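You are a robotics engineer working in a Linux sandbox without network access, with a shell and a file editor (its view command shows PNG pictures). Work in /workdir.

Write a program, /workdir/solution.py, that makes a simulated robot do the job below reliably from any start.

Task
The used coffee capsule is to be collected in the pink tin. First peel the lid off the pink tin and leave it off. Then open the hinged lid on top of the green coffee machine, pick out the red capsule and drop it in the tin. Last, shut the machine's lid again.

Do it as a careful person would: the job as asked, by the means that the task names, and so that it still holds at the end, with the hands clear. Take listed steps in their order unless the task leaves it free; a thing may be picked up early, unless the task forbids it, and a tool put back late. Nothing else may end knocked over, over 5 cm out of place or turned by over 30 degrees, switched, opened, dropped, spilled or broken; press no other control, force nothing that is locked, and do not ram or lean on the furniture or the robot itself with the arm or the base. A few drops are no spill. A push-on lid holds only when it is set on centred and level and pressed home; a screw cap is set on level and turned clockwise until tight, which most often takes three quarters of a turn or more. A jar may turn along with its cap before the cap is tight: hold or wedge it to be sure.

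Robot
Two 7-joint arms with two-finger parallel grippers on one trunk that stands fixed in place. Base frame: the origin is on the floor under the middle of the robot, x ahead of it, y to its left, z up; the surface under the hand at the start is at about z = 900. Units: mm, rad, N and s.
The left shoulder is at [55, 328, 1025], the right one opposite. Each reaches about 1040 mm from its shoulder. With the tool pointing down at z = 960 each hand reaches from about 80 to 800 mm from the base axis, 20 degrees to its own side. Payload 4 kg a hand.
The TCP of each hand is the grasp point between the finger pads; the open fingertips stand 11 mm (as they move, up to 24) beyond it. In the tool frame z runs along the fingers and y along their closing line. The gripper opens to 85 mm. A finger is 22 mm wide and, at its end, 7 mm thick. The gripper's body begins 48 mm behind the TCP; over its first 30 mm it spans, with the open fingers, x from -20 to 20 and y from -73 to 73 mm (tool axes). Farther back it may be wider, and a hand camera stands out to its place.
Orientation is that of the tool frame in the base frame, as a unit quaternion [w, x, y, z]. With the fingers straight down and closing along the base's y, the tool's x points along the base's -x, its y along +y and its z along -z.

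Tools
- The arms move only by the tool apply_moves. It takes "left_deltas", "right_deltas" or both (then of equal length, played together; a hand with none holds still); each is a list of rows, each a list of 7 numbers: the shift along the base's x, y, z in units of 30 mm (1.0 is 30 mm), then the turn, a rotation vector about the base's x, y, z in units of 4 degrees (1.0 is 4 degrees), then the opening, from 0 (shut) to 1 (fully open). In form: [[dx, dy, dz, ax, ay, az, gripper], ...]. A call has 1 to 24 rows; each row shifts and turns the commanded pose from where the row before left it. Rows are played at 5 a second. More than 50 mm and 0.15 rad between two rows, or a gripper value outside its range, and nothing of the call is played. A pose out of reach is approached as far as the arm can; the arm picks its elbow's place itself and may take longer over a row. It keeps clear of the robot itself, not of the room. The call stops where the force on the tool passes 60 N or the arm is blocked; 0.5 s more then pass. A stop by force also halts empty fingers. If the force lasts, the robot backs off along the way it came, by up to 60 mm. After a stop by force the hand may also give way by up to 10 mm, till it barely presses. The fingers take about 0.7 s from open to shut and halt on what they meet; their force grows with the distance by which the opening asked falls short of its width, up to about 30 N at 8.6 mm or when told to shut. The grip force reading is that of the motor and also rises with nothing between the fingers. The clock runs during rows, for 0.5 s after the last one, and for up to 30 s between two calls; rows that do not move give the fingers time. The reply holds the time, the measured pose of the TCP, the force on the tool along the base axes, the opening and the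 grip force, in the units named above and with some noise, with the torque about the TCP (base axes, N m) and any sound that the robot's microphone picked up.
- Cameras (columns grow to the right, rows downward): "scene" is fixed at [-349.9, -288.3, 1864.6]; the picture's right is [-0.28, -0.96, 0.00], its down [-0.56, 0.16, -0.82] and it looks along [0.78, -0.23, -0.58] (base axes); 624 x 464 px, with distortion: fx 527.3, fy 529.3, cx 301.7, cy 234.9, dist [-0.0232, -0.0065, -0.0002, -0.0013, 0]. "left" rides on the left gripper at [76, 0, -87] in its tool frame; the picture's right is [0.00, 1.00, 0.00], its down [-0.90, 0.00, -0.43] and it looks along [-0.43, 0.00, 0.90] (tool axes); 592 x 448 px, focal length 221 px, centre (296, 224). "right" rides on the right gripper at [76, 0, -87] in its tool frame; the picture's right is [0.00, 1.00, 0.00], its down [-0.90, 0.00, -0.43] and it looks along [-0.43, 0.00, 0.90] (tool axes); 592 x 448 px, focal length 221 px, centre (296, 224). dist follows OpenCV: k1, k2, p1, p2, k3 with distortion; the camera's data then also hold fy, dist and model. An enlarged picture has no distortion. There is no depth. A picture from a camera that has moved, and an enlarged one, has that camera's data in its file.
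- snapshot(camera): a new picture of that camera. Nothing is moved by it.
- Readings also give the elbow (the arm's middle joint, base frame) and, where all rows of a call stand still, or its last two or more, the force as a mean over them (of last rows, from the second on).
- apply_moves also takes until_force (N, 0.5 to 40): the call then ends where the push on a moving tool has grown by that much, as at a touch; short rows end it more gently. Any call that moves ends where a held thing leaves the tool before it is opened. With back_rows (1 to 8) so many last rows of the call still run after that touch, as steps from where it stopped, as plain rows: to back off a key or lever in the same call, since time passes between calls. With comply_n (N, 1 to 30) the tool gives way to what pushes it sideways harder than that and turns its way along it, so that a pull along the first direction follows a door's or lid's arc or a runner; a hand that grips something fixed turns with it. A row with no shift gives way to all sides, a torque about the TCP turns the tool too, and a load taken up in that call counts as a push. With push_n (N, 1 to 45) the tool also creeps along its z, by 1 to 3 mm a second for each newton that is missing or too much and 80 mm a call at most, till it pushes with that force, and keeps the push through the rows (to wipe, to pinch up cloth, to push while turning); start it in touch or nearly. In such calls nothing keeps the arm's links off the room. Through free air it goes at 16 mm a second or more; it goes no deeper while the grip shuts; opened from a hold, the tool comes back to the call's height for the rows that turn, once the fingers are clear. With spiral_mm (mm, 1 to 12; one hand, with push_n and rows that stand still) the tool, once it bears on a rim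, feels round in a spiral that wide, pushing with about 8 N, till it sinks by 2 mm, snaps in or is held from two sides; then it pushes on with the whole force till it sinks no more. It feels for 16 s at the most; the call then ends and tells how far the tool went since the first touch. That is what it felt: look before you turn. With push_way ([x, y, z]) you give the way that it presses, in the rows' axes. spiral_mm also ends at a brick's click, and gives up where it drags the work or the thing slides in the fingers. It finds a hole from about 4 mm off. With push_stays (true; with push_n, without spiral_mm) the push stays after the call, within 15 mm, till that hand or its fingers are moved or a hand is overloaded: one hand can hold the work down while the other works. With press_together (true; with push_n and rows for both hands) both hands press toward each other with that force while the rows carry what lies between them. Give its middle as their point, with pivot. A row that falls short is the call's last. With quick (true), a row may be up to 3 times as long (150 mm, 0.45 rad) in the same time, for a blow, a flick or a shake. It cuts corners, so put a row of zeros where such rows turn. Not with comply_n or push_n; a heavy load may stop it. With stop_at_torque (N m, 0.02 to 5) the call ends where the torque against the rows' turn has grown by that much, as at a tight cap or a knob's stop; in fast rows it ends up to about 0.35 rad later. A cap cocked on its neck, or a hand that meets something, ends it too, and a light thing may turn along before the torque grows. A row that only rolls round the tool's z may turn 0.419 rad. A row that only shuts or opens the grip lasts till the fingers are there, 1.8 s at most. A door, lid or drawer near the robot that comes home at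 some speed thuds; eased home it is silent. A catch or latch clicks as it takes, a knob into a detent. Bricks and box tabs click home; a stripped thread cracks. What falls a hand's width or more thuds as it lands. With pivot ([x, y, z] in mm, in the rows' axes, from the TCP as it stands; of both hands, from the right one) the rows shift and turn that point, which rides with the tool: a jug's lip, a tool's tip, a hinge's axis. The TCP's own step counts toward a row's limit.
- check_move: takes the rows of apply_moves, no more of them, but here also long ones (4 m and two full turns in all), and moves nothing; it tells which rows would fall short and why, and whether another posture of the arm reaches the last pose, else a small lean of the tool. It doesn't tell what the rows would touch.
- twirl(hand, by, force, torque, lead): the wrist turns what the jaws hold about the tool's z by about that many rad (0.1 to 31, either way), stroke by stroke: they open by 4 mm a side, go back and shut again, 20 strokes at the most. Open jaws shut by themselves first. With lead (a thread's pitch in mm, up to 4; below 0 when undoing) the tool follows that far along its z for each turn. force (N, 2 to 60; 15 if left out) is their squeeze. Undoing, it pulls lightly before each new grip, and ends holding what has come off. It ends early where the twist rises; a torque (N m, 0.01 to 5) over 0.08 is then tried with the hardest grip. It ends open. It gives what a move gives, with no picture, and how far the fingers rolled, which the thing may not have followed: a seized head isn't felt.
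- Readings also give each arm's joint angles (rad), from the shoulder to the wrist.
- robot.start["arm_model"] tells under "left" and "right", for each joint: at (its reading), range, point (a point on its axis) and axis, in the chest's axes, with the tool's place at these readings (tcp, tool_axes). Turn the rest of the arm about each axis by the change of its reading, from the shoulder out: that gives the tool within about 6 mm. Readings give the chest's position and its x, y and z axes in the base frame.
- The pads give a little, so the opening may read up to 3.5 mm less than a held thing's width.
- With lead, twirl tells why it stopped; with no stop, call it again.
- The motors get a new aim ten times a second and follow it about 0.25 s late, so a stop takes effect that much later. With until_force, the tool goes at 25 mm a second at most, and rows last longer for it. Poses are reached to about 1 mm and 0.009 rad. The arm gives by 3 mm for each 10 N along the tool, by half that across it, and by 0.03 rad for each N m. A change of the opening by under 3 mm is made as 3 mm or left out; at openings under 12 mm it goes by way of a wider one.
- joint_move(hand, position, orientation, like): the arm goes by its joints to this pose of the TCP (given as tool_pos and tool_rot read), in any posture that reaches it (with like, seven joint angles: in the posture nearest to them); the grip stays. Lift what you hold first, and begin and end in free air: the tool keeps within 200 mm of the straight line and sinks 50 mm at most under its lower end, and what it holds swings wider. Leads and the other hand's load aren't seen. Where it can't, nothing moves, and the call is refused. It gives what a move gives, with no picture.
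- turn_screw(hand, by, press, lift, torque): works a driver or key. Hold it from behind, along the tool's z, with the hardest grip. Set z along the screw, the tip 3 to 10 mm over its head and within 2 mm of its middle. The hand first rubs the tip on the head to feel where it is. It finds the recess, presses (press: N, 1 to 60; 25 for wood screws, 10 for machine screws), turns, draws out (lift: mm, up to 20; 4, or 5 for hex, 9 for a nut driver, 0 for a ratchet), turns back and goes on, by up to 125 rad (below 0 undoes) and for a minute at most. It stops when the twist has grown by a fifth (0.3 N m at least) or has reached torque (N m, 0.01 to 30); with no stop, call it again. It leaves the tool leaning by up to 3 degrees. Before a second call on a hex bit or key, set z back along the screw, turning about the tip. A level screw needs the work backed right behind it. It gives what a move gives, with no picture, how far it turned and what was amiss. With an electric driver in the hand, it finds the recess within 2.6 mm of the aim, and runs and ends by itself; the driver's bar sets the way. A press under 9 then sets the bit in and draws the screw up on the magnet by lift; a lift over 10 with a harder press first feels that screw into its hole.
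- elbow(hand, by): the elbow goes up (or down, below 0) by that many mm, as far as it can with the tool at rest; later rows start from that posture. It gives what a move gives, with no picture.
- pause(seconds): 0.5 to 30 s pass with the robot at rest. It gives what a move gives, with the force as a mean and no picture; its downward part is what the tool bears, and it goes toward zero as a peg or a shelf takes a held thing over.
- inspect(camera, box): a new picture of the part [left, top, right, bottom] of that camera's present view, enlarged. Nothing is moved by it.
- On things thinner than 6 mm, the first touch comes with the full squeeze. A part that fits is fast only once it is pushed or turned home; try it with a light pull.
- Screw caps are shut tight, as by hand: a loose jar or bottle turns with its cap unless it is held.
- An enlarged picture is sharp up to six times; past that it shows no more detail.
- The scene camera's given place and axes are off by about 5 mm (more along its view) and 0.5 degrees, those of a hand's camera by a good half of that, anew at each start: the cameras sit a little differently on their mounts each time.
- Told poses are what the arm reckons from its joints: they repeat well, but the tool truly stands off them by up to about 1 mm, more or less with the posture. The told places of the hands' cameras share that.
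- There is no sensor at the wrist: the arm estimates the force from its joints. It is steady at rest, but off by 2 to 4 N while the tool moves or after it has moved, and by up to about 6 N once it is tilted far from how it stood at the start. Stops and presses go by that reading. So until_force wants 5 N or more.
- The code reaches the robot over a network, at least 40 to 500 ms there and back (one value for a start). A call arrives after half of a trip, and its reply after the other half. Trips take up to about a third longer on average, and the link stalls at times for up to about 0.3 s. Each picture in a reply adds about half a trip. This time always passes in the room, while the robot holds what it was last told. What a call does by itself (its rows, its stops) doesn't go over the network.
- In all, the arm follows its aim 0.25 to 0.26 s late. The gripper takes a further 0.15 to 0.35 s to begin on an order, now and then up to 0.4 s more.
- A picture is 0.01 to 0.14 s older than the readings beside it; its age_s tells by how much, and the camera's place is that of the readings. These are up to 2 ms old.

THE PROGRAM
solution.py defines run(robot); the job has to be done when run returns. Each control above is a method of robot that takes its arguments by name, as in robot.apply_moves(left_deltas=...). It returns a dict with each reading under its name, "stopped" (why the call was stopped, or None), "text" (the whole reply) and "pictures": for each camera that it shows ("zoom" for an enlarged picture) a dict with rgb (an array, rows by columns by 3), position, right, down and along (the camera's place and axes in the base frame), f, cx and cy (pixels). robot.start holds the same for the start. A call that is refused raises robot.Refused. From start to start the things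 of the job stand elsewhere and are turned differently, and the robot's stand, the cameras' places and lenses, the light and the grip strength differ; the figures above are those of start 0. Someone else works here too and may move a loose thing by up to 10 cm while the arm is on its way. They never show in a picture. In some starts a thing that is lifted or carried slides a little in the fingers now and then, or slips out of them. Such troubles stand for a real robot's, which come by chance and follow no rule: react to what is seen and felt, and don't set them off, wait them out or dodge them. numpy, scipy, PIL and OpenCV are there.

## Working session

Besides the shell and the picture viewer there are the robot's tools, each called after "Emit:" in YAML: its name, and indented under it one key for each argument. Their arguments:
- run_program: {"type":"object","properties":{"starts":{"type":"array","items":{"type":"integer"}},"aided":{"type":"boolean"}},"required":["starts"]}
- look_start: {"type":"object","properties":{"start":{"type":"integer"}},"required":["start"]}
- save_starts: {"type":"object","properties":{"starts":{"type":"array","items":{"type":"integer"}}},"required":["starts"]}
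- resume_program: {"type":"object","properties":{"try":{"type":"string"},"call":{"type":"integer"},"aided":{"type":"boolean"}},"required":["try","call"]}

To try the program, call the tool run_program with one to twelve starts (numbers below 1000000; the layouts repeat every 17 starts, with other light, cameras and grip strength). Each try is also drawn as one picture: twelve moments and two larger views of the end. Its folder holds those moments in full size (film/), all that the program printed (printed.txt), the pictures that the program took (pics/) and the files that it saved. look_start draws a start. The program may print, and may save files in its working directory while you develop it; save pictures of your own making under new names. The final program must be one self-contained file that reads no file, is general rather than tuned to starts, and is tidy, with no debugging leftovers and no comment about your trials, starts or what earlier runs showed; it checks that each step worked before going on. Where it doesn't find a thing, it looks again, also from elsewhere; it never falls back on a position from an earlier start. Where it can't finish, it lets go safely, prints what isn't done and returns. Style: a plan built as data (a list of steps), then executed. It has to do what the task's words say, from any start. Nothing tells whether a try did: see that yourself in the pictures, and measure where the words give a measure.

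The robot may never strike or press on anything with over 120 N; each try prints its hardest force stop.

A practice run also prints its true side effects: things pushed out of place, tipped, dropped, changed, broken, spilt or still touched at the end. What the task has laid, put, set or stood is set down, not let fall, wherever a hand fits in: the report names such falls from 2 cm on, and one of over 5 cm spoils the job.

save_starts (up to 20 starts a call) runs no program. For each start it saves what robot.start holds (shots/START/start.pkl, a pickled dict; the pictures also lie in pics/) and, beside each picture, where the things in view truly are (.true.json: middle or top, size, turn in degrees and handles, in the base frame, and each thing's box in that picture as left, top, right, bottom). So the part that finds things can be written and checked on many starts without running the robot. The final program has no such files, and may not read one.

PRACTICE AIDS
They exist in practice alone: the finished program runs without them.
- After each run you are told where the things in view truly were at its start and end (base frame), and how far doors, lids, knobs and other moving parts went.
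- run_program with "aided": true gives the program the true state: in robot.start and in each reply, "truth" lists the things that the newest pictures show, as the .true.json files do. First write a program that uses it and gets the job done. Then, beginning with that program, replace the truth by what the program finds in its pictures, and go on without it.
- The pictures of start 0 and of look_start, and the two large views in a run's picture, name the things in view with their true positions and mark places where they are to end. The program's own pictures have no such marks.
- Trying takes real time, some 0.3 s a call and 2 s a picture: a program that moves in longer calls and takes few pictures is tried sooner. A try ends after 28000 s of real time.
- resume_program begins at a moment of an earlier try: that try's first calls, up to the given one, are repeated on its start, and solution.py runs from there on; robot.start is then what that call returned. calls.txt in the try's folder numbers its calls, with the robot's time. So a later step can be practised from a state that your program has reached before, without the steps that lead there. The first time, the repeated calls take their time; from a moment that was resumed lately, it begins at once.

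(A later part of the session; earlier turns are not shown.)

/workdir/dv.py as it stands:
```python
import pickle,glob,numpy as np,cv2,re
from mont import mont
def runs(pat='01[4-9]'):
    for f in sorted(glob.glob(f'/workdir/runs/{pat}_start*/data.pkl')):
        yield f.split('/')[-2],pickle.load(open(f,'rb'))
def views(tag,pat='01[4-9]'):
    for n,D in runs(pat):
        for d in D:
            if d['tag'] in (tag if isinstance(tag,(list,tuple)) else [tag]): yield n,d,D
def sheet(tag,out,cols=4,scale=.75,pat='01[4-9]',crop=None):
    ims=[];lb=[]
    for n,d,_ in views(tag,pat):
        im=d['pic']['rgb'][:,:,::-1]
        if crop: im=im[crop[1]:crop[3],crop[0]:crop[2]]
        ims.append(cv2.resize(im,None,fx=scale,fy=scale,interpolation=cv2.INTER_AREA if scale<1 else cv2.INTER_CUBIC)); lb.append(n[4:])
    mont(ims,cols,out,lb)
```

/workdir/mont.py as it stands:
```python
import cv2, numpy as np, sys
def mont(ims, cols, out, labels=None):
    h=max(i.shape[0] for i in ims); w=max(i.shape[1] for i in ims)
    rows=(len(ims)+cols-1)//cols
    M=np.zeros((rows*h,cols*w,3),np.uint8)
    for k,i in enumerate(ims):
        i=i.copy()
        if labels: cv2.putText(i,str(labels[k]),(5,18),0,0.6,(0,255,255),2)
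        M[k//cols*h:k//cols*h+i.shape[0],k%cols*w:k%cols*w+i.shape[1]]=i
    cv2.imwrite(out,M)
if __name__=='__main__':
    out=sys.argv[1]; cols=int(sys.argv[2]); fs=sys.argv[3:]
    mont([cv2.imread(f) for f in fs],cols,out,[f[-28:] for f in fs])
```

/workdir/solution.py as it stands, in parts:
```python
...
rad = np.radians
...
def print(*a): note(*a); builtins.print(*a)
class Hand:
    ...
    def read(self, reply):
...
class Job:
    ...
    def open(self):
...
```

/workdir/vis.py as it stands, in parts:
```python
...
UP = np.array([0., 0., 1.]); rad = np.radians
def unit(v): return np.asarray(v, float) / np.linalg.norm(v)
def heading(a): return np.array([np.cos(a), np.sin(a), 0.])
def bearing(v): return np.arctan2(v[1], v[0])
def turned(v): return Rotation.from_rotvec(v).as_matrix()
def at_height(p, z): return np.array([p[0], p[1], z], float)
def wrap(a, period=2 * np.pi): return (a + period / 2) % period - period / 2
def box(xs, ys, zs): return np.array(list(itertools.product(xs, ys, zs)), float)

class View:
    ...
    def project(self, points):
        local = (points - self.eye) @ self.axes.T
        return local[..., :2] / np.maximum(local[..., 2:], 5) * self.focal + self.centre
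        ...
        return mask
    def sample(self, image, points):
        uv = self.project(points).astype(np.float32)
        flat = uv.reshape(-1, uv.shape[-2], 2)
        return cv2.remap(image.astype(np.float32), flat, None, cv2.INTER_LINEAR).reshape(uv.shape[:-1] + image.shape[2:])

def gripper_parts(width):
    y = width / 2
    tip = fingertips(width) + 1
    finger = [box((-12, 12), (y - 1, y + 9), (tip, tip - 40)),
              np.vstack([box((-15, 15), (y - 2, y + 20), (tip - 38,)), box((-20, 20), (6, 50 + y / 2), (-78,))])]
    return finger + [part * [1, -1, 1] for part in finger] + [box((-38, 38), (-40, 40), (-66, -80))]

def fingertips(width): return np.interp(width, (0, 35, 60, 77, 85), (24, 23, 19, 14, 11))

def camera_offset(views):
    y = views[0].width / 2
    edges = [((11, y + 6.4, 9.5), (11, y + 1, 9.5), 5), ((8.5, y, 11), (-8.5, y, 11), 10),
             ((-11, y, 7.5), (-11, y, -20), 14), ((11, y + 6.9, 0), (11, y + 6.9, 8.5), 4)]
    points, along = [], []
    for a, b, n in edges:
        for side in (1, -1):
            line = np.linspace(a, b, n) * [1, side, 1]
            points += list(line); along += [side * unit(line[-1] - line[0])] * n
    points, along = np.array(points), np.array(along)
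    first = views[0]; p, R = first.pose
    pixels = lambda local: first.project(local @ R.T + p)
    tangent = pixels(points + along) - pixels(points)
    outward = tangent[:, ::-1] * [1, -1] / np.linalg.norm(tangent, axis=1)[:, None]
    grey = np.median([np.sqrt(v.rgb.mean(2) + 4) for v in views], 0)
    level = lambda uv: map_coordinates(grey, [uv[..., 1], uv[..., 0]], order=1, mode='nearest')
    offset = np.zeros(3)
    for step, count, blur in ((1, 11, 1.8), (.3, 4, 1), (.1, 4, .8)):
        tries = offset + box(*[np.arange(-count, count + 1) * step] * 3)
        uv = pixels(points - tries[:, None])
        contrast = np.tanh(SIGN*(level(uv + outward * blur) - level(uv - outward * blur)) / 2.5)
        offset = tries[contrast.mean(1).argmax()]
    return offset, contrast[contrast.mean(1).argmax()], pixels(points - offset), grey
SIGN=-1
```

View /workdir/v/a.png

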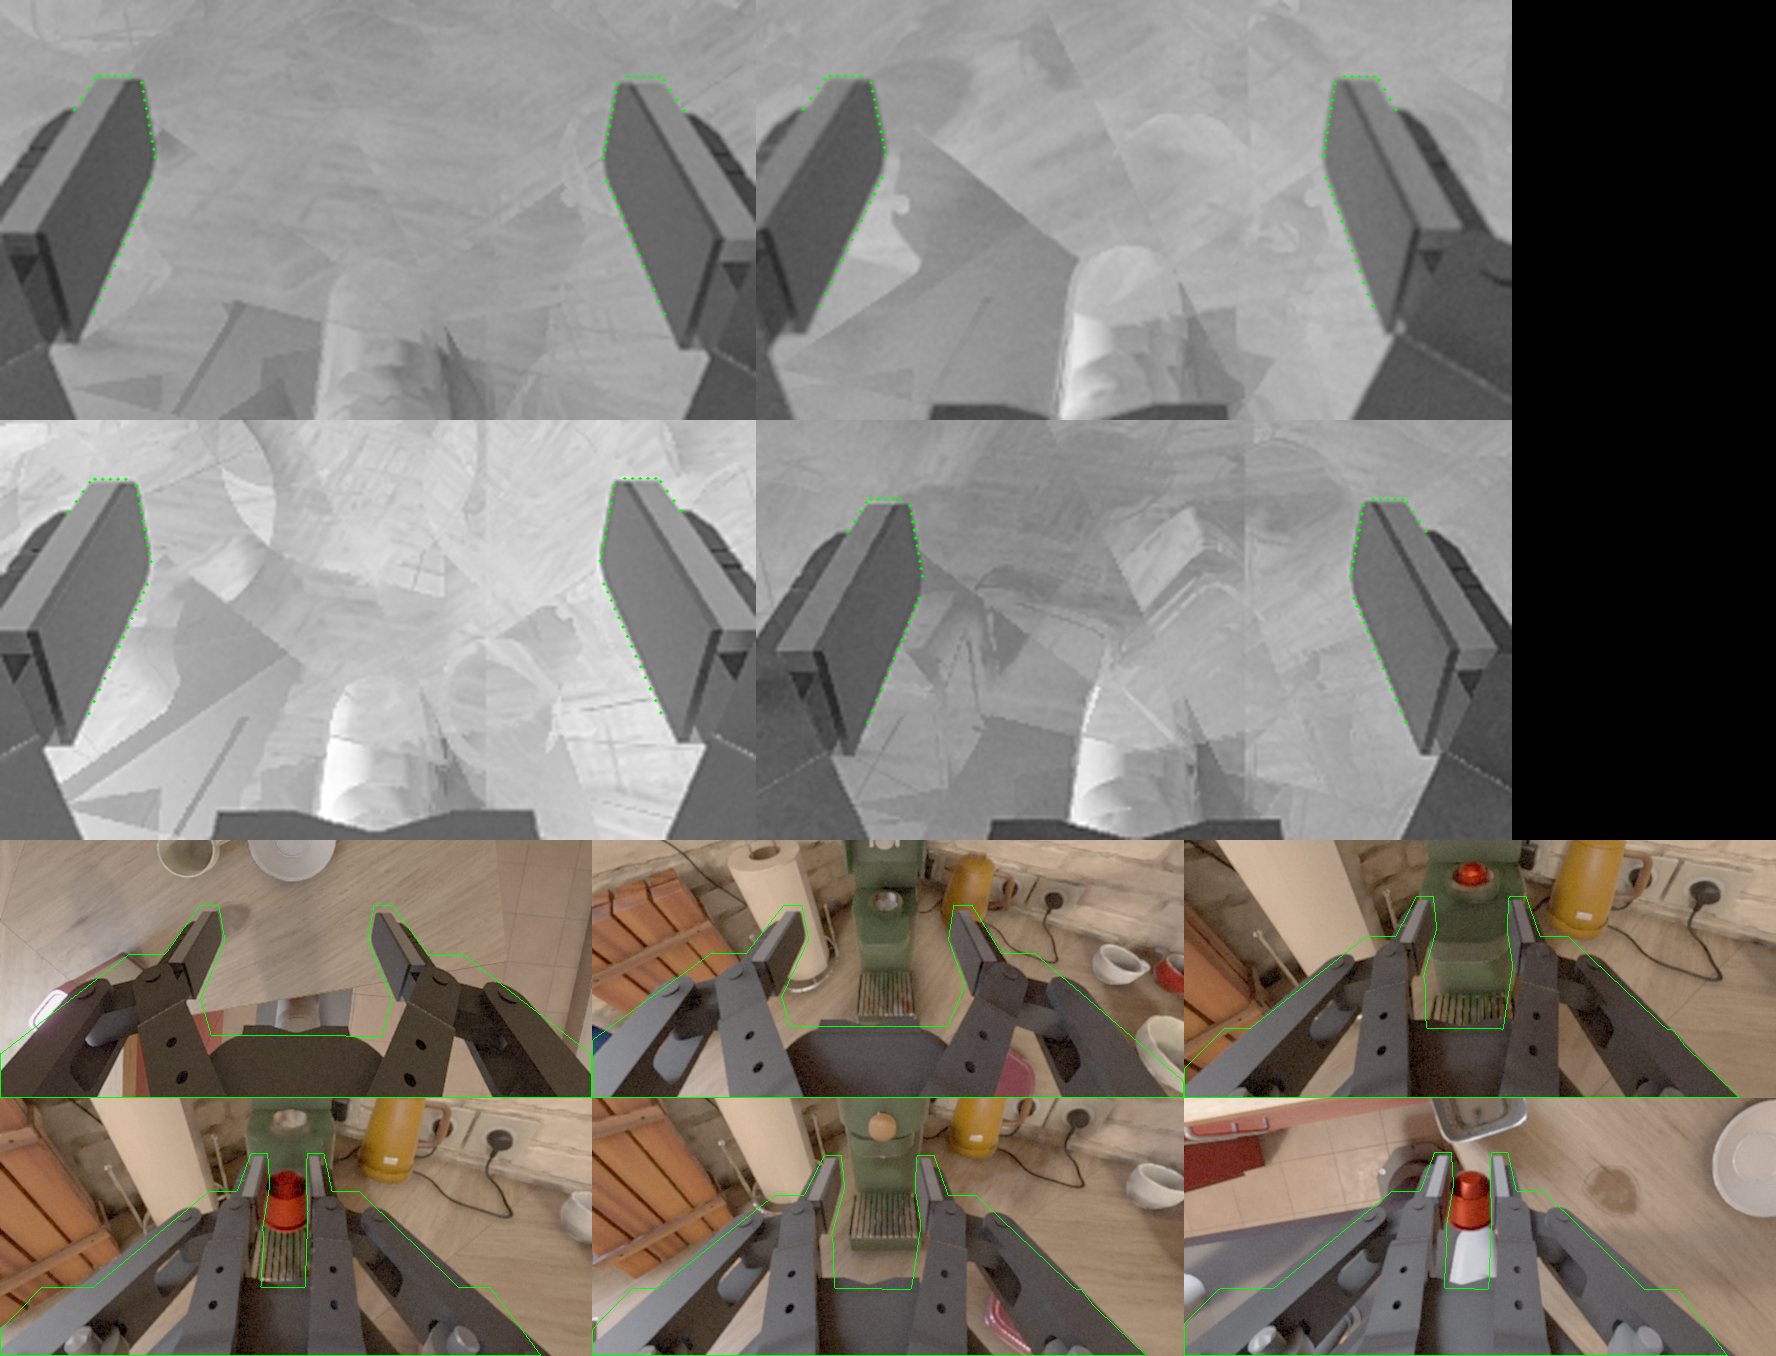

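```bash
cd /workdir; python3 - <<'E'
s=open('/workdir/vis.py').read()
s=s.replace("((11, y + 6.4, 9.5), (11, y + 1, 9.5), 5)","((11, y + 6.2, 8.9), (11, y + 1.2, 8.9), 5)").replace("((11, y + 6.9, 0), (11, y + 6.9, 8.5), 4)","((11, y + 6.6, 0), (11, y + 6.6, 8), 4)")
s=s.replace("(-66, -80)","(-63, -80)")
s=s.replace("np.tanh(SIGN*(level(uv + outward * blur) - level(uv - outward * blur)) / 2.5)","np.tanh((level(uv - outward * blur) - level(uv + outward * blur)) / 2.5)").replace("SIGN=-1\n","")
s=s.replace("    return offset, contrast[contrast.mean(1).argmax()], pixels(points - offset), grey","    return offset, contrast.mean(1).max()")
a=s.index("    def sample"); b=s.index("def gripper_parts")
s=s[:a]+'''    def sample(self, image, points):
        uv = self.project(points).astype(np.float32)
        values = cv2.remap(np.float32(image), uv.reshape(-1, uv.shape[-2], 2), None, cv2.INTER_LINEAR)
        return values.reshape(uv.shape[:-1] + image.shape[2:])
    @property
    def tint(self):
        """log colour over that of the prevailing background"""
        return np.moveaxis(self.log - np.median(self.log[::4, ::4][self.seen[::4, ::4] > 0], 0), 2, 0)

def ramp(x, low, high): return np.clip((x - low) / (high - low), 0, 1)
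def pink(view):
    r, g, b = view.tint
    return ramp((r + b) / 2 - g, .08, .2) * ramp(b - g, .08, .2) * ramp(r - g, 1.2, .9)
def steel(view):
    r, g, b = view.tint
    return ramp(g, -.15, -.45) * ramp(r - g, .15, 0)
def green(view):
    r, g, b = view.tint
    return ramp(g - r, .1, .3) * ramp(g - (r + b) / 2, .06, .16)
def red(view):
    r, g, b = np.moveaxis(view.log, 2, 0)
    return ramp(r - np.maximum(g, b), .8, 1.2)

def level_grid(centre, reach, step, z):
    span = np.arange(-reach, reach + step / 2, step)
    return box(centre[0] + span, centre[1] + span, [z]).reshape(len(span), len(span), 3)

def rounded_square(half, corner):
    run = np.linspace(-1, 1, 8) * (half - corner)
    bend = rad([25, 65])
    normals = np.array([heading(a) for a in [0] * 8 + list(bend)])
    points = np.array([(half - corner, y, 0) for y in [*run, run[-1], run[-1]]]) + corner * normals
    quarters = [turned(UP * k * np.pi / 2).T for k in range(4)]
    return np.vstack([points @ q for q in quarters]), np.vstack([normals @ q for q in quarters])

def outline_contrast(view, shape, poses, blur):
    half, corner, top, skirt = shape
    points, normals = rounded_square(half, corner)
    turns = turned(poses[:, 2:] * UP).transpose(0, 2, 1)
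    points, normals = points @ turns + poses[:, None] * [1, 1, 0] + UP * top, normals @ turns
    facing = ((view.eye - points) * normals).sum(2, keepdims=True) > 0
    points = points - UP * skirt * facing
    inner, outer = (view.sample(view.log, points + normals * d) for d in (-blur, blur))
    step = outer - inner
    light = step.mean(2, keepdims=True)
    strength = np.sqrt(light[..., 0] ** 2 + 4 * ((step - light) ** 2).sum(2))
    seen = view.sample(view.seen, points + normals * blur)
    return (np.tanh(strength / .5) * seen + .3 * (1 - seen)).mean(1)

def refine_square(view, shape, pose, stages=((2.5, 3), (.8, 1.5), (.25, 1))):
    for step, blur in stages:
        span = np.arange(-3, 4) * step
        poses = pose + box(span, span, span / 45)
        scores = outline_contrast(view, shape, poses, blur)
        pose = poses[scores.argmax()]
    return pose, outline_contrast(view, shape, pose[None], 2.5)[0]

def find_square(view, shape, tone, near, reach):
    grid = level_grid(near, reach + 30, 4, shape[2])
    seen = view.sample(view.seen, grid)
    fill = cv2.blur(view.sample(tone(view), grid) * seen, (15, 15))
    likely = np.flatnonzero(fill > max(.2, .5 * fill.max()))
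    if not len(likely): return None, 0, 0
    places, fill = grid.reshape(-1, 3)[likely], fill.ravel()[likely]
    best = -1, None, 0
    for yaw in rad(np.arange(0, 90, 9)):
        poses = places * [1, 1, 0] + UP * yaw
        scores = outline_contrast(view, shape, poses, 3.5) + .3 * fill
        k = scores.argmax()
        if scores[k] > best[0]: best = scores[k], poses[k], fill[k]
    return *refine_square(view, shape, best[1]), best[2]

LID = (39., 14., 1013., 14.)
MOUTH = (36.5, 12., 1013., 0.)

'''+s[b:]
open('/workdir/vis.py','w').write(s)
E
cat >> dv.py <<'E'
from vis import *
import os
np.set_printoptions(precision=2,suppress=True,linewidth=200)
_C={}
def allruns(pat='01[4-9]'):
    for n,D in runs(pat):
        V=[View(d['pic'],d['pose'],d['width']) for d in D if d['width']>84.5 and d['tag'] in('survey','sweep','overview','machine_high','tin_mid','lid_down','dropped','to_shut')][:7]
        o,s=camera_offset(V)
        for d in D:
            if d['tag']!='left': d['view']=View(d['pic'],d['pose'],d['width'],o)
        yield n,D,o
def tintruth(d,name='tea tin'):
    t=d['truth'][name]; return np.array([*t['centre'][:2],rad(t['yaw'])])
def err(p,t,v):
    e=at_height(p-t,0); x=unit(at_height(v.pose[1][:,0],0)); return np.array([e@x,e@v.pose[1][:,1],np.degrees(wrap(p[2]-t[2],np.pi/2))])
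E
cat > t2.py <<'E'
from dv import *; import time, vis
R=list(allruns()); print(np.mean([o for _,_,o in R],0))
rng=np.random.default_rng(0)
for tag,shape,tone in (('tin_mid',LID,pink),('tin_close',LID,pink),('peeled',(39.,14.,1043.,14.),pink),('open_mid',MOUTH,steel),('after_peel',MOUTH,steel),('dropped',MOUTH,steel)):
    out=[];t0=time.time()
    for n,D,o in R:
        for d in D:
            if d['tag']!=tag or (tag in('after_peel','open_mid') and n<'016'): continue
            v=d['view']; t=tintruth(d)
            if tag=='peeled': t=np.array([*v.pose[0][:2],bearing(v.pose[1][:,0])]); shape=(39,14,v.pose[0][2]-1,14)
            p,s,f=find_square(v,shape,tone,t[:2]+rng.uniform(-60,60,2),150)
            out.append([*(err(p,t,v) if p is not None else [99]*3),s,f])
    out=np.array(out); print(tag,round((time.time()-t0)/len(out),2)); print(out.T)
E
python3 t2.py
```

```text
[-0.08  0.75 -0.02]
tin_mid 0.16
[[ 0.84  1.05 -0.23 -0.66 -0.84  0.87  0.16 -1.2   0.05  0.18  0.42  0.08 -0.19 -1.44 -0.63  0.59  0.08  1.13]
 [-0.67 -0.31 -0.   -0.17 -1.49 -0.88  0.58  1.04  0.18 -1.37  0.51  0.11 -0.32  0.11 -0.61  0.83  0.53 -0.1 ]
 [ 0.46 -0.14 -0.22  0.86  0.2  -1.02 -0.34 -0.95 -2.14 -0.16  0.1   0.54 -0.68 -0.32 -0.28  0.81 -2.16  0.18]
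 [ 0.75  0.77  0.8   0.83  0.83  0.83  0.8   0.81  0.79  0.86  0.85  0.89  0.83  0.85  0.85  0.76  0.8   0.87]
 [ 1.    0.98  1.    1.    0.97  1.    0.98  0.98  1.    1.    1.    0.98  0.98  1.    0.98  1.    1.    1.  ]]
tin_close 0.16
[[-0.3  -0.   -0.83 -1.46 -2.03  0.43 -0.27 -1.67 -1.13 -0.89 -0.17 -0.8  -0.76 -1.45  0.2   1.75 -0.45  0.24]
 [-0.16 -0.09  0.19 -0.85 -1.36 -1.66  0.04  0.72  1.14 -1.35  0.82 -0.23  0.06 -0.72 -0.85  0.07  1.05  0.05]
 [ 0.46 -0.01 -0.66  0.04 -0.12 -0.06 -0.97  0.06 -0.8  -0.1  -1.45 -1.12 -0.05 -0.32  0.36 -0.15 -0.5  -0.24]
 [ 0.83  0.82  0.83  0.85  0.81  0.82  0.82  0.82  0.8   0.84  0.84  0.85  0.85  0.83  0.84  0.78  0.82  0.83]
 [ 0.98  0.99  1.    1.    0.85  1.    0.98  0.81  1.    1.    1.    0.98  0.99  1.    0.98  1.    0.99  0.99]]
peeled 0.16
[[-1.26 -0.39 -1.17  0.   -1.4  -0.46  0.01 -1.98 -1.26  0.87 -0.26  0.06 -1.89  0.28  1.84  3.26  2.42]
 [ 0.01 -0.73  0.08 -2.04 -0.8   0.01  1.11  0.93 -0.65  1.87 -0.33  0.06 -0.11  1.15  1.17  1.53  1.16]
 [ 1.08 -0.58 -1.12  2.07 -0.12  0.19  1.12  0.48  4.08 -1.17 -0.96  1.65  0.12  0.56 -0.71 -2.67 -1.23]
 [ 0.75  0.71  0.76  0.73  0.74  0.74  0.72  0.76  0.72  0.74  0.75  0.72  0.76  0.7   0.74  0.66  0.7 ]
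 [ 0.83  0.95  0.99  0.92  0.84  0.85  0.96  0.99  0.87  0.97  0.78  0.96  0.85  0.94  1.    0.99  0.9 ]]
open_mid 0.21
[[-1.43 -2.03  1.27  0.28 -0.13  0.15 -1.28  0.58 -0.47 -0.74  0.22]
 [ 2.23 -1.82  0.74  1.37  1.58  1.98  1.6   0.72  1.39  0.9   0.93]
 [-1.    1.06 -0.8   0.27 -0.23 -0.3  -0.32  1.12 -0.02  1.15 -1.15]
 [ 0.84  0.88  0.92  0.91  0.92  0.9   0.92  0.94  0.89  0.83  0.92]
 [ 0.81  0.91  0.85  0.89  0.75  0.72  0.66  0.57  0.86  0.78  0.75]]
after_peel 0.17
[[-1.28 -1.78  0.56  0.41  0.01  0.52 -1.44  0.52 -0.44 -0.87 -0.15]
 [ 2.12 -0.61  0.31  1.09  1.2   1.8   1.68  0.38  1.3   0.97  0.96]
 [-1.06  0.24  0.79 -0.43 -0.36  0.08  0.38  0.99  0.3   0.2   0.5 ]
 [ 0.85  0.76  0.91  0.92  0.92  0.89  0.91  0.92  0.89  0.83  0.92]
 [ 0.83  0.48  0.83  0.89  0.75  0.74  0.64  0.56  0.8   0.82  0.7 ]]
dropped 0.2
[[ 1.2   1.41 -0.06 -0.68  0.09  0.65  0.05 -0.79  1.53  1.88  0.02 -0.99 -0.52  0.6  -0.36 -0.58  0.1 ]
 [-0.14  1.19  0.94  1.42 -0.73  1.96  2.24 -0.94  0.83  0.15  1.08  0.91  1.16  0.79  1.07  0.81  0.88]
 [ 0.34  0.31 -0.54  1.37  0.57 -0.97 -0.3  -2.25 -0.48  0.9  -0.16  0.08  1.05  0.36  0.49 -0.12 -0.77]
 [ 0.91  0.94  0.93  0.85  0.94  0.91  0.83  0.88  0.89  0.89  0.91  0.89  0.91  0.93  0.86  0.83  0.9 ]
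 [ 0.65  0.6   0.61  0.83  0.64  0.47  0.82  0.81  0.67  0.78  0.7   0.62  0.54  0.5   0.63  0.71  0.66]]
```

```bash
cd /workdir; cat > t3.py <<'E'
from dv import *
R=list(allruns()); ims=[];lb=[]
for tag in ('tin_close','peeled'):
  for n,D,o in R:
    if n[4:] not in('start5','start13','start12','start3'): continue
    d=[d for d in D if d['tag']==tag][0]; v=d['view']; z=1013 if tag=='tin_close' else v.pose[0][2]-1
    shape=(39,14,z,14)
    p,s,f=find_square(v,shape,pink,v.pose[0],60)
    g=np.arange(-55,55,.25); G=box(-g,-g,[0]).reshape(len(g),len(g),3)@turned(UP*bearing(v.pose[1][:,0])).T+at_height(v.pose[0],z)
    im=np.uint8(np.sqrt(v.sample(v.rgb,G)/255)*255)[:,:,::-1].copy()
    P=rounded_square(39,14)[0]@turned(UP*p[2]).T+at_height(p,0)-at_height(v.pose[0],0); P=P@turned(UP*bearing(v.pose[1][:,0]))
    for q in P: cv2.circle(im,(int((55-q[1])*4),int((55-q[0])*4)),1,(0,255,0),-1)
    cv2.line(im,(220,0),(220,440),(255,255,0),1)
    ims.append(im); lb.append(n[4:])
    if tag=='tin_close': ims.append(cv2.cvtColor(np.uint8(v.sample(pink(v),G)*255),cv2.COLOR_GRAY2BGR)); lb.append('')
mont(ims,4,'v/a.png',lb)
E
python3 t3.py
```

```text
(no output)
```

View /workdir/v/a.png

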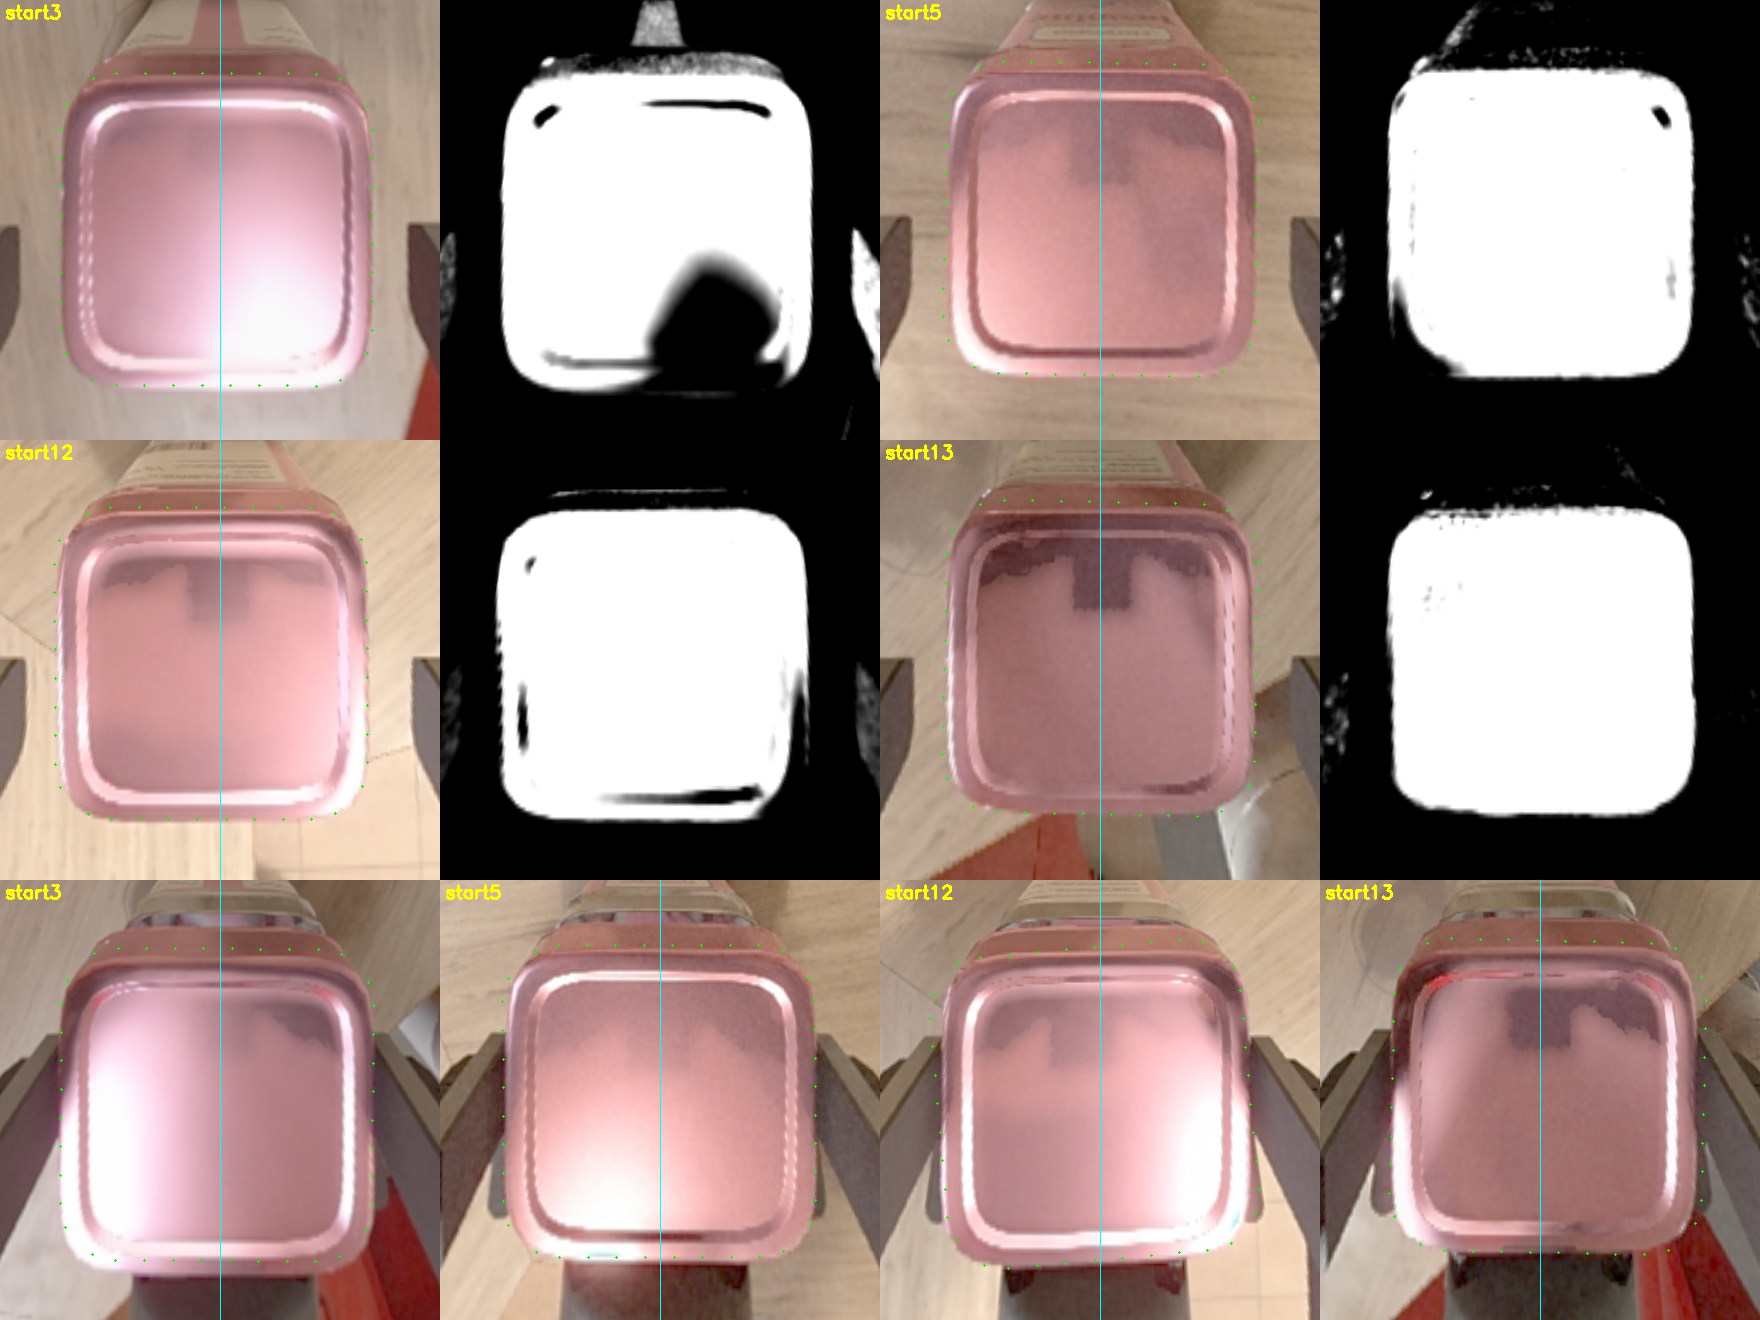

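```bash
cd /workdir; python3 - <<'E'
s=open('/workdir/vis.py').read()
s=s.replace("points, normals = points @ turns + poses[:, None] * [1, 1, 0] + UP * top, normals @ turns","normals = normals @ turns\n    points = points @ turns + poses[:, None, :3] * [1, 1, 0] + UP * top + normals * poses[:, None, 3:]")
s=s.replace("turned(poses[:, 2:] * UP)","turned(poses[:, 2:3] * UP)")
s=s.replace("def box(xs, ys, zs): return np.array(list(itertools.product(xs, ys, zs)), float)","def box(*spans): return np.stack(np.meshgrid(*spans, indexing='ij'), -1).reshape(-1, len(spans)).astype(float)")
s=s.replace("poses = pose + box(span, span, span / 45)","poses = pose + box(span, span, span / 45, span[1:-1] * (step < 1))")
s=s.replace("poses = places * [1, 1, 0] + UP * yaw","poses = np.c_[places[:, :2], np.tile([yaw, 0], (len(places), 1))]")
s=s.replace("LID = (39., 14., 1013., 14.)","LID = (38.5, 15., 1013., 14.)")
open('/workdir/vis.py','w').write(s)
t=open('/workdir/t2.py').read()
t=t.replace("out.append([*(err(p,t,v) if p is not None else [99]*3),s,f])","out.append([*err(p[:3],t,v),p[3],s,f])").replace("(39,14,v.pose[0][2]-1,14)","(38.5,15,v.pose[0][2]-1,14)")
t=t.replace(",('after_peel',MOUTH,steel),('dropped',MOUTH,steel)","")
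open('/workdir/t2.py','w').write(t)
E
python3 t2.py
```

```text
[-0.08  0.75 -0.02]
tin_mid 0.25
[[ 0.96  3.33 -0.44  1.87 -0.7   1.16  0.3  -0.11  0.47  0.44  0.67  1.01 -0.09 -1.3   0.26  1.34 -0.17  1.73]
 [-0.89  0.72  0.24  0.84 -1.23 -0.83  0.37  0.32  1.28 -1.03  0.45  0.29 -0.37 -0.42  0.36  0.56  0.07  0.72]
 [ 0.53 -0.84 -0.47  0.48 -0.43 -0.64  0.05 -1.34  1.24  1.3  -0.35 -0.16 -0.3  -0.32 -0.66 -1.04 -0.25  0.5 ]
 [ 0.3  -1.1   0.3  -1.6   0.3   0.    0.25 -1.05 -1.35 -1.05 -0.5  -0.55 -0.5  -0.5  -1.35 -0.8  -1.05 -1.1 ]
 [ 0.75  0.82  0.79  0.81  0.82  0.84  0.8   0.87  0.85  0.89  0.88  0.9   0.82  0.86  0.9   0.85  0.87  0.89]
 [ 1.    0.98  1.    1.    0.97  1.    0.98  0.98  1.    1.    1.    0.98  0.98  1.    0.98  1.    1.    1.  ]]
tin_close 0.26
[[-0.    2.    1.34  0.82 -1.69  0.88  2.21 -1.38 -0.73  2.19 -0.02  2.49 -0.54  0.64 -0.42  1.52 -0.32  2.71]
 [-0.29  0.41  1.06  0.09 -1.45 -0.98  0.49  0.69  0.74 -0.67  0.37  0.64  0.1  -0.14 -0.43  0.93  0.    0.47]
 [ 0.15  0.18  0.04  0.48  0.01 -0.64 -0.21  0.51  0.15 -0.48 -0.73  0.47 -0.3  -0.38 -0.15 -0.66  0.14 -0.2 ]
 [ 0.55 -0.8  -1.05 -1.35  0.55  0.   -1.05  0.   -0.55 -0.8   0.   -0.3   0.   -1.05 -0.25 -0.5  -0.25 -0.8 ]
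 [ 0.83  0.83  0.81  0.81  0.81  0.86  0.83  0.82  0.85  0.85  0.84  0.85  0.84  0.81  0.86  0.81  0.82  0.87]
 [ 0.98  0.99  1.    1.    0.85  1.    0.97  0.77  1.    1.    1.    0.98  0.98  1.    0.98  1.    0.99  0.99]]
peeled 0.27
[[-1.3  -0.05 -1.11  0.03 -3.07 -0.41  0.51 -1.95  0.88  0.94 -0.42  0.05 -1.81  0.48  1.83  3.33  2.58]
 [-0.12 -0.38 -0.06 -1.84 -1.02  0.04 -0.1   0.68 -1.02  6.01 -0.24  0.49  0.59  0.53  0.92  0.39  0.05]
 [ 0.38 -0.07 -1.12  1.31 -0.83 -0.51  0.74  0.73  1.02 -1.24 -1.09  0.76  0.18  0.76 -1.09  0.7  -0.91]
 [ 1.05  0.8   0.8   0.25  1.35  0.55  0.    0.55 -1.05  0.    0.8   0.25  0.5   0.5   0.25 -0.8   0.  ]
 [ 0.75  0.71  0.74  0.74  0.74  0.73  0.74  0.76  0.74  0.79  0.75  0.73  0.74  0.72  0.73  0.74  0.73]
 [ 0.83  0.95  0.99  0.92  0.84  0.85  0.95  0.99  0.88  0.97  0.78  0.96  0.85  0.94  1.    0.99  0.9 ]]
open_mid 0.25
[[-0.03 -1.5   1.04  0.98 -0.26  0.06 -1.04  0.68 -0.54 -0.15  0.13]
 [ 1.28 -1.66  0.83  1.04  1.09  0.05  0.19 -0.64  1.99  1.01  0.33]
 [-1.   -0.02 -0.48  0.14 -0.23 -0.3  -0.7  -0.15 -0.08 -0.5   0.5 ]
 [-2.1  -0.8  -0.55 -1.3  -1.3  -1.85 -1.85 -1.85 -0.8  -1.35 -1.6 ]
 [ 0.93  0.92  0.93  0.94  0.92  0.94  0.96  0.96  0.92  0.9   0.94]
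 [ 0.81  0.91  0.85  0.89  0.75  0.72  0.66  0.57  0.86  0.78  0.75]]
```

```bash
cd /workdir; sed -i 's/MOUTH = (36.5, 12., 1013., 0.)/MOUTH = (35.3, 12., 1013., 0.)/; s/LID = (38.5, 15., 1013., 14.)/LID = (38.2, 15., 1013., 14.)/' vis.py; cat >> vis.py <<'E'

def overlay(views, tone, grid):
    """mean of a tone over the views that show each point"""
    seen = np.array([v.sample(v.seen, grid) for v in views])
    tones = np.array([v.sample(tone(v), grid) for v in views])
    return (tones * seen).sum(0) / np.maximum(seen.sum(0), 1.5)

def peaks(heat, grid, floor, apart, count=4):
    heat, found = heat.copy(), []
    while len(found) < count and heat.max() > floor:
        found.append((grid.reshape(-1, 3)[heat.argmax()],heat.max()))
        heat[np.linalg.norm(grid - found[-1][0], axis=2) < apart] = 0
    return found

def lid_heat(views, centre, z):
    grid = level_grid(centre, 800, 5, z)
    tone = overlay(views, pink, grid)
    return cv2.blur(tone, (14, 14)) - cv2.blur(tone, (30, 30)), grid

def flatness(views, grid):
    smooth = lambda a, s: cv2.GaussianBlur(a, (0, 0), s)
    layers = []
    for v in views:
        light = v.sample(v.log.mean(2), grid)
        grain = np.tanh((smooth(light, .8) - smooth(light, 3)) / .03)
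        r, g, b = (v.sample(t, grid) for t in v.tint)
        wooden = (np.abs(r - g) < .13) & (np.abs(b - g) < .17) & (g > -.9)
        layers.append((grain, cv2.erode(v.sample(v.seen, grid), np.ones((7, 7))) > .99, wooden))
    best = np.zeros(grid.shape[:2], np.float32)
    for (a, seen_a, wa), (b, seen_b, wb) in itertools.combinations(layers, 2):
        both = np.float32(seen_a & seen_b)
        match = smooth(a * b * both, 5) / np.sqrt(smooth(a * a * both, 5) * smooth(b * b * both, 5) + 1e-4)
        best = np.maximum(best, match * both * (wa | wb))
    return best
E
cat > t4.py <<'E'
from dv import *; import time
ims=[];lb=[]; S=np.array([55,-328,0.])
for n,D,o in allruns('016'):
    V=[d['view'] for d in D if d['tag']=='sweep']; t=tintruth([d for d in D if d['tag']=='sweep'][-1])
    t0=time.time(); h,g=lid_heat(V,S,1013); pk=peaks(h,g,.05,90); print(n,[(int(np.linalg.norm(p[:2]-t[:2])),round(float(s),2)) for p,s in pk],round(time.time()-t0,2),end=' ')
    G=level_grid(S,750,3,900); t0=time.time(); F=flatness(V,G); print(round(time.time()-t0,2))
    ims.append(cv2.applyColorMap(np.uint8(np.clip(F,0,1)*255)[::-1,::-1][:330,130:],cv2.COLORMAP_JET)); lb.append(n[4:])
    if n[4:] in('start10','start21','start7','start12'):
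        rgb=np.nanmedian([np.where(v.sample(v.seen,G)[...,None]>.99,v.sample(v.rgb,G),np.nan) for v in V],0)
        ims.append(np.uint8(np.sqrt(np.nan_to_num(rgb)/255)*255)[::-1,::-1,::-1][:330,130:].copy()); lb.append('')
mont(ims,5,'v/a.png',lb)
E
python3 t4.py 2>&1 | grep -v Warn
```

```text
  rgb=np.nanmedian([np.where(v.sample(v.seen,G)[...,None]>.99,v.sample(v.rgb,G),np.nan) for v in V],0)
016_start10 [(2, 0.58), (545, 0.29), (148, 0.14), (239, 0.13)] 0.24 1.88
016_start11 [(7, 0.55), (599, 0.22), (456, 0.08), (236, 0.07)] 0.23 1.28
016_start12 [(5, 0.64), (591, 0.18), (192, 0.14), (285, 0.1)] 0.23 1.8
016_start13 [(3, 0.66), (755, 0.33), (402, 0.12), (349, 0.08)] 0.38 1.8
016_start14 [(2, 0.62), (199, 0.19), (588, 0.19), (296, 0.16)] 0.22 1.28
016_start15 [(5, 0.44), (575, 0.19), (187, 0.15), (611, 0.11)] 0.21 1.24
016_start21 [(6, 0.66), (601, 0.16), (789, 0.16), (759, 0.13)] 0.21 1.71
016_start6 [(5, 0.61), (663, 0.1), (423, 0.07), (265, 0.05)] 0.24 1.22
016_start7 [(4, 0.45), (509, 0.07), (571, 0.05)] 0.32 1.28
016_start8 [(1, 0.45), (181, 0.18), (541, 0.17), (269, 0.1)] 0.22 1.31
016_start9 [(4, 0.63), (655, 0.23), (230, 0.2), (329, 0.16)] 0.31 2.11
```

View /workdir/v/a.png

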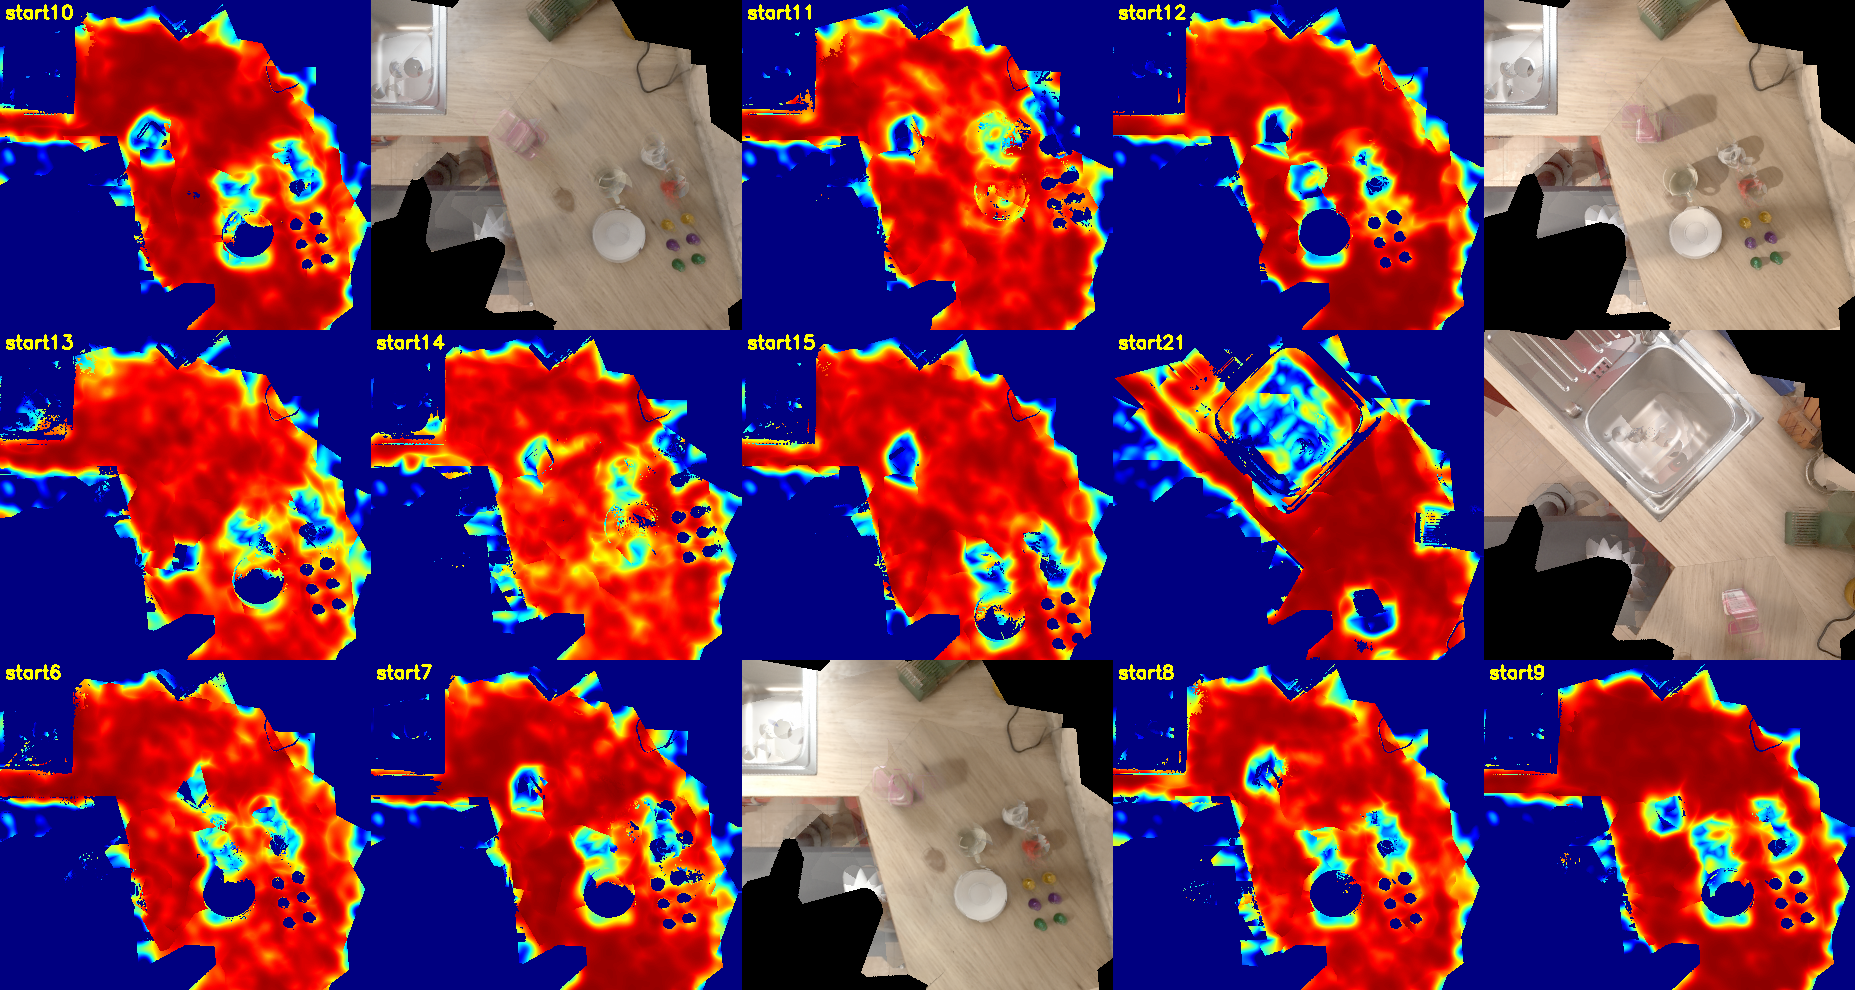

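```bash
cd /workdir; cat > t5.py <<'E'
from dv import *; import warnings; warnings.simplefilter('ignore')
S=np.array([55,-328,0.]); ims=[]
for n,D,o in allruns('016'):
    V=[d['view'] for d in D if d['tag']=='sweep']; T=[d for d in D if d['tag']=='sweep'][-1]['truth']
    G=level_grid(S,750,3,900)
    tint=np.nanmedian([np.where(v.sample(v.seen,G)[...,None]>.99,v.sample(np.moveaxis(v.tint,0,2),G),np.nan) for v in V],0)
    r,g,b=np.moveaxis(tint,2,0); F=flatness(V,G)
    def st(m): return np.array([np.nanpercentile(x[m],[5,50,95]) for x in(r-g,b-g,g)]).ravel()
    disc=lambda k,rr:np.linalg.norm(G[...,:2]-T[k]['centre'][:2],axis=2)<rr
    near=np.linalg.norm(G[...,:2]-S[:2],axis=2)<620
    print(n[4:].ljust(8),'wood',st((F>.85)&near&~disc('saucer',80)),'saucer',st(disc('saucer',60))[[1,3,4,7]],'cup',st(disc('teacup',30))[[1,4,7]])
    ims.append(np.uint8(np.clip(np.nan_to_num(128+(b-r)*300),0,255))[::-1,::-1][:330,130:][...,None].repeat(3,2))
mont(ims,4,'v/a.png')
E
python3 t5.py
```

```text
start10  wood [-0.09 -0.01  0.04 -0.05  0.01  0.12 -0.23  0.05  0.48] saucer [-0.16  0.16  0.22  0.3 ] cup [-0.08  0.01 -0.33]
start11  wood [-0.12 -0.02  0.08 -0.11  0.01  0.16 -0.35  0.08  0.74] saucer [-0.12  0.08  0.12  0.37] cup [-0.04 -0.05 -0.16]
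start12  wood [-0.1  -0.01  0.07 -0.09  0.    0.1  -0.52  0.1   0.54] saucer [-0.18  0.19  0.23  0.4 ] cup [-0.08 -0.06 -0.49]
start13  wood [-0.09 -0.02  0.05 -0.07 -0.01  0.07 -0.22  0.14  0.71] saucer [-0.16  0.12  0.18  0.46] cup [-0.06 -0.07 -0.55]
start14  wood [-0.03  0.    0.09 -0.08 -0.01  0.08 -0.42  0.06  0.32] saucer [-0.13  0.11  0.15  0.38] cup [-0.05 -0.01 -0.2 ]
start15  wood [-0.08 -0.01  0.03 -0.05  0.    0.09 -0.23  0.06  0.49] saucer [-0.15  0.15  0.18  0.49] cup [-0.1  -0.04 -0.6 ]
start21  wood [-0.06  0.    0.06 -0.08 -0.03  0.07 -0.27  0.17  0.47] saucer [-0.13  0.11  0.15  0.44] cup [-0.08  0.04 -0.08]
start6   wood [-0.09 -0.02  0.04 -0.06 -0.    0.09 -0.23  0.18  0.63] saucer [-0.2   0.17  0.23  0.57] cup [-0.07 -0.01 -0.31]
start7   wood [-0.1  -0.01  0.08 -0.1  -0.01  0.1  -0.39  0.18  0.8 ] saucer [-0.15  0.15  0.19  0.39] cup [-0.06 -0.05 -0.38]
start8   wood [-0.06 -0.    0.04 -0.05  0.    0.11 -0.32  0.07  0.45] saucer [-0.15  0.18  0.21  0.29] cup [-0.07 -0.04 -0.42]
start9   wood [-0.08 -0.01  0.04 -0.05  0.02  0.13 -0.32  0.07  0.38] saucer [-0.18  0.18  0.24  0.17] cup [-0.06 -0.06 -0.46]
```

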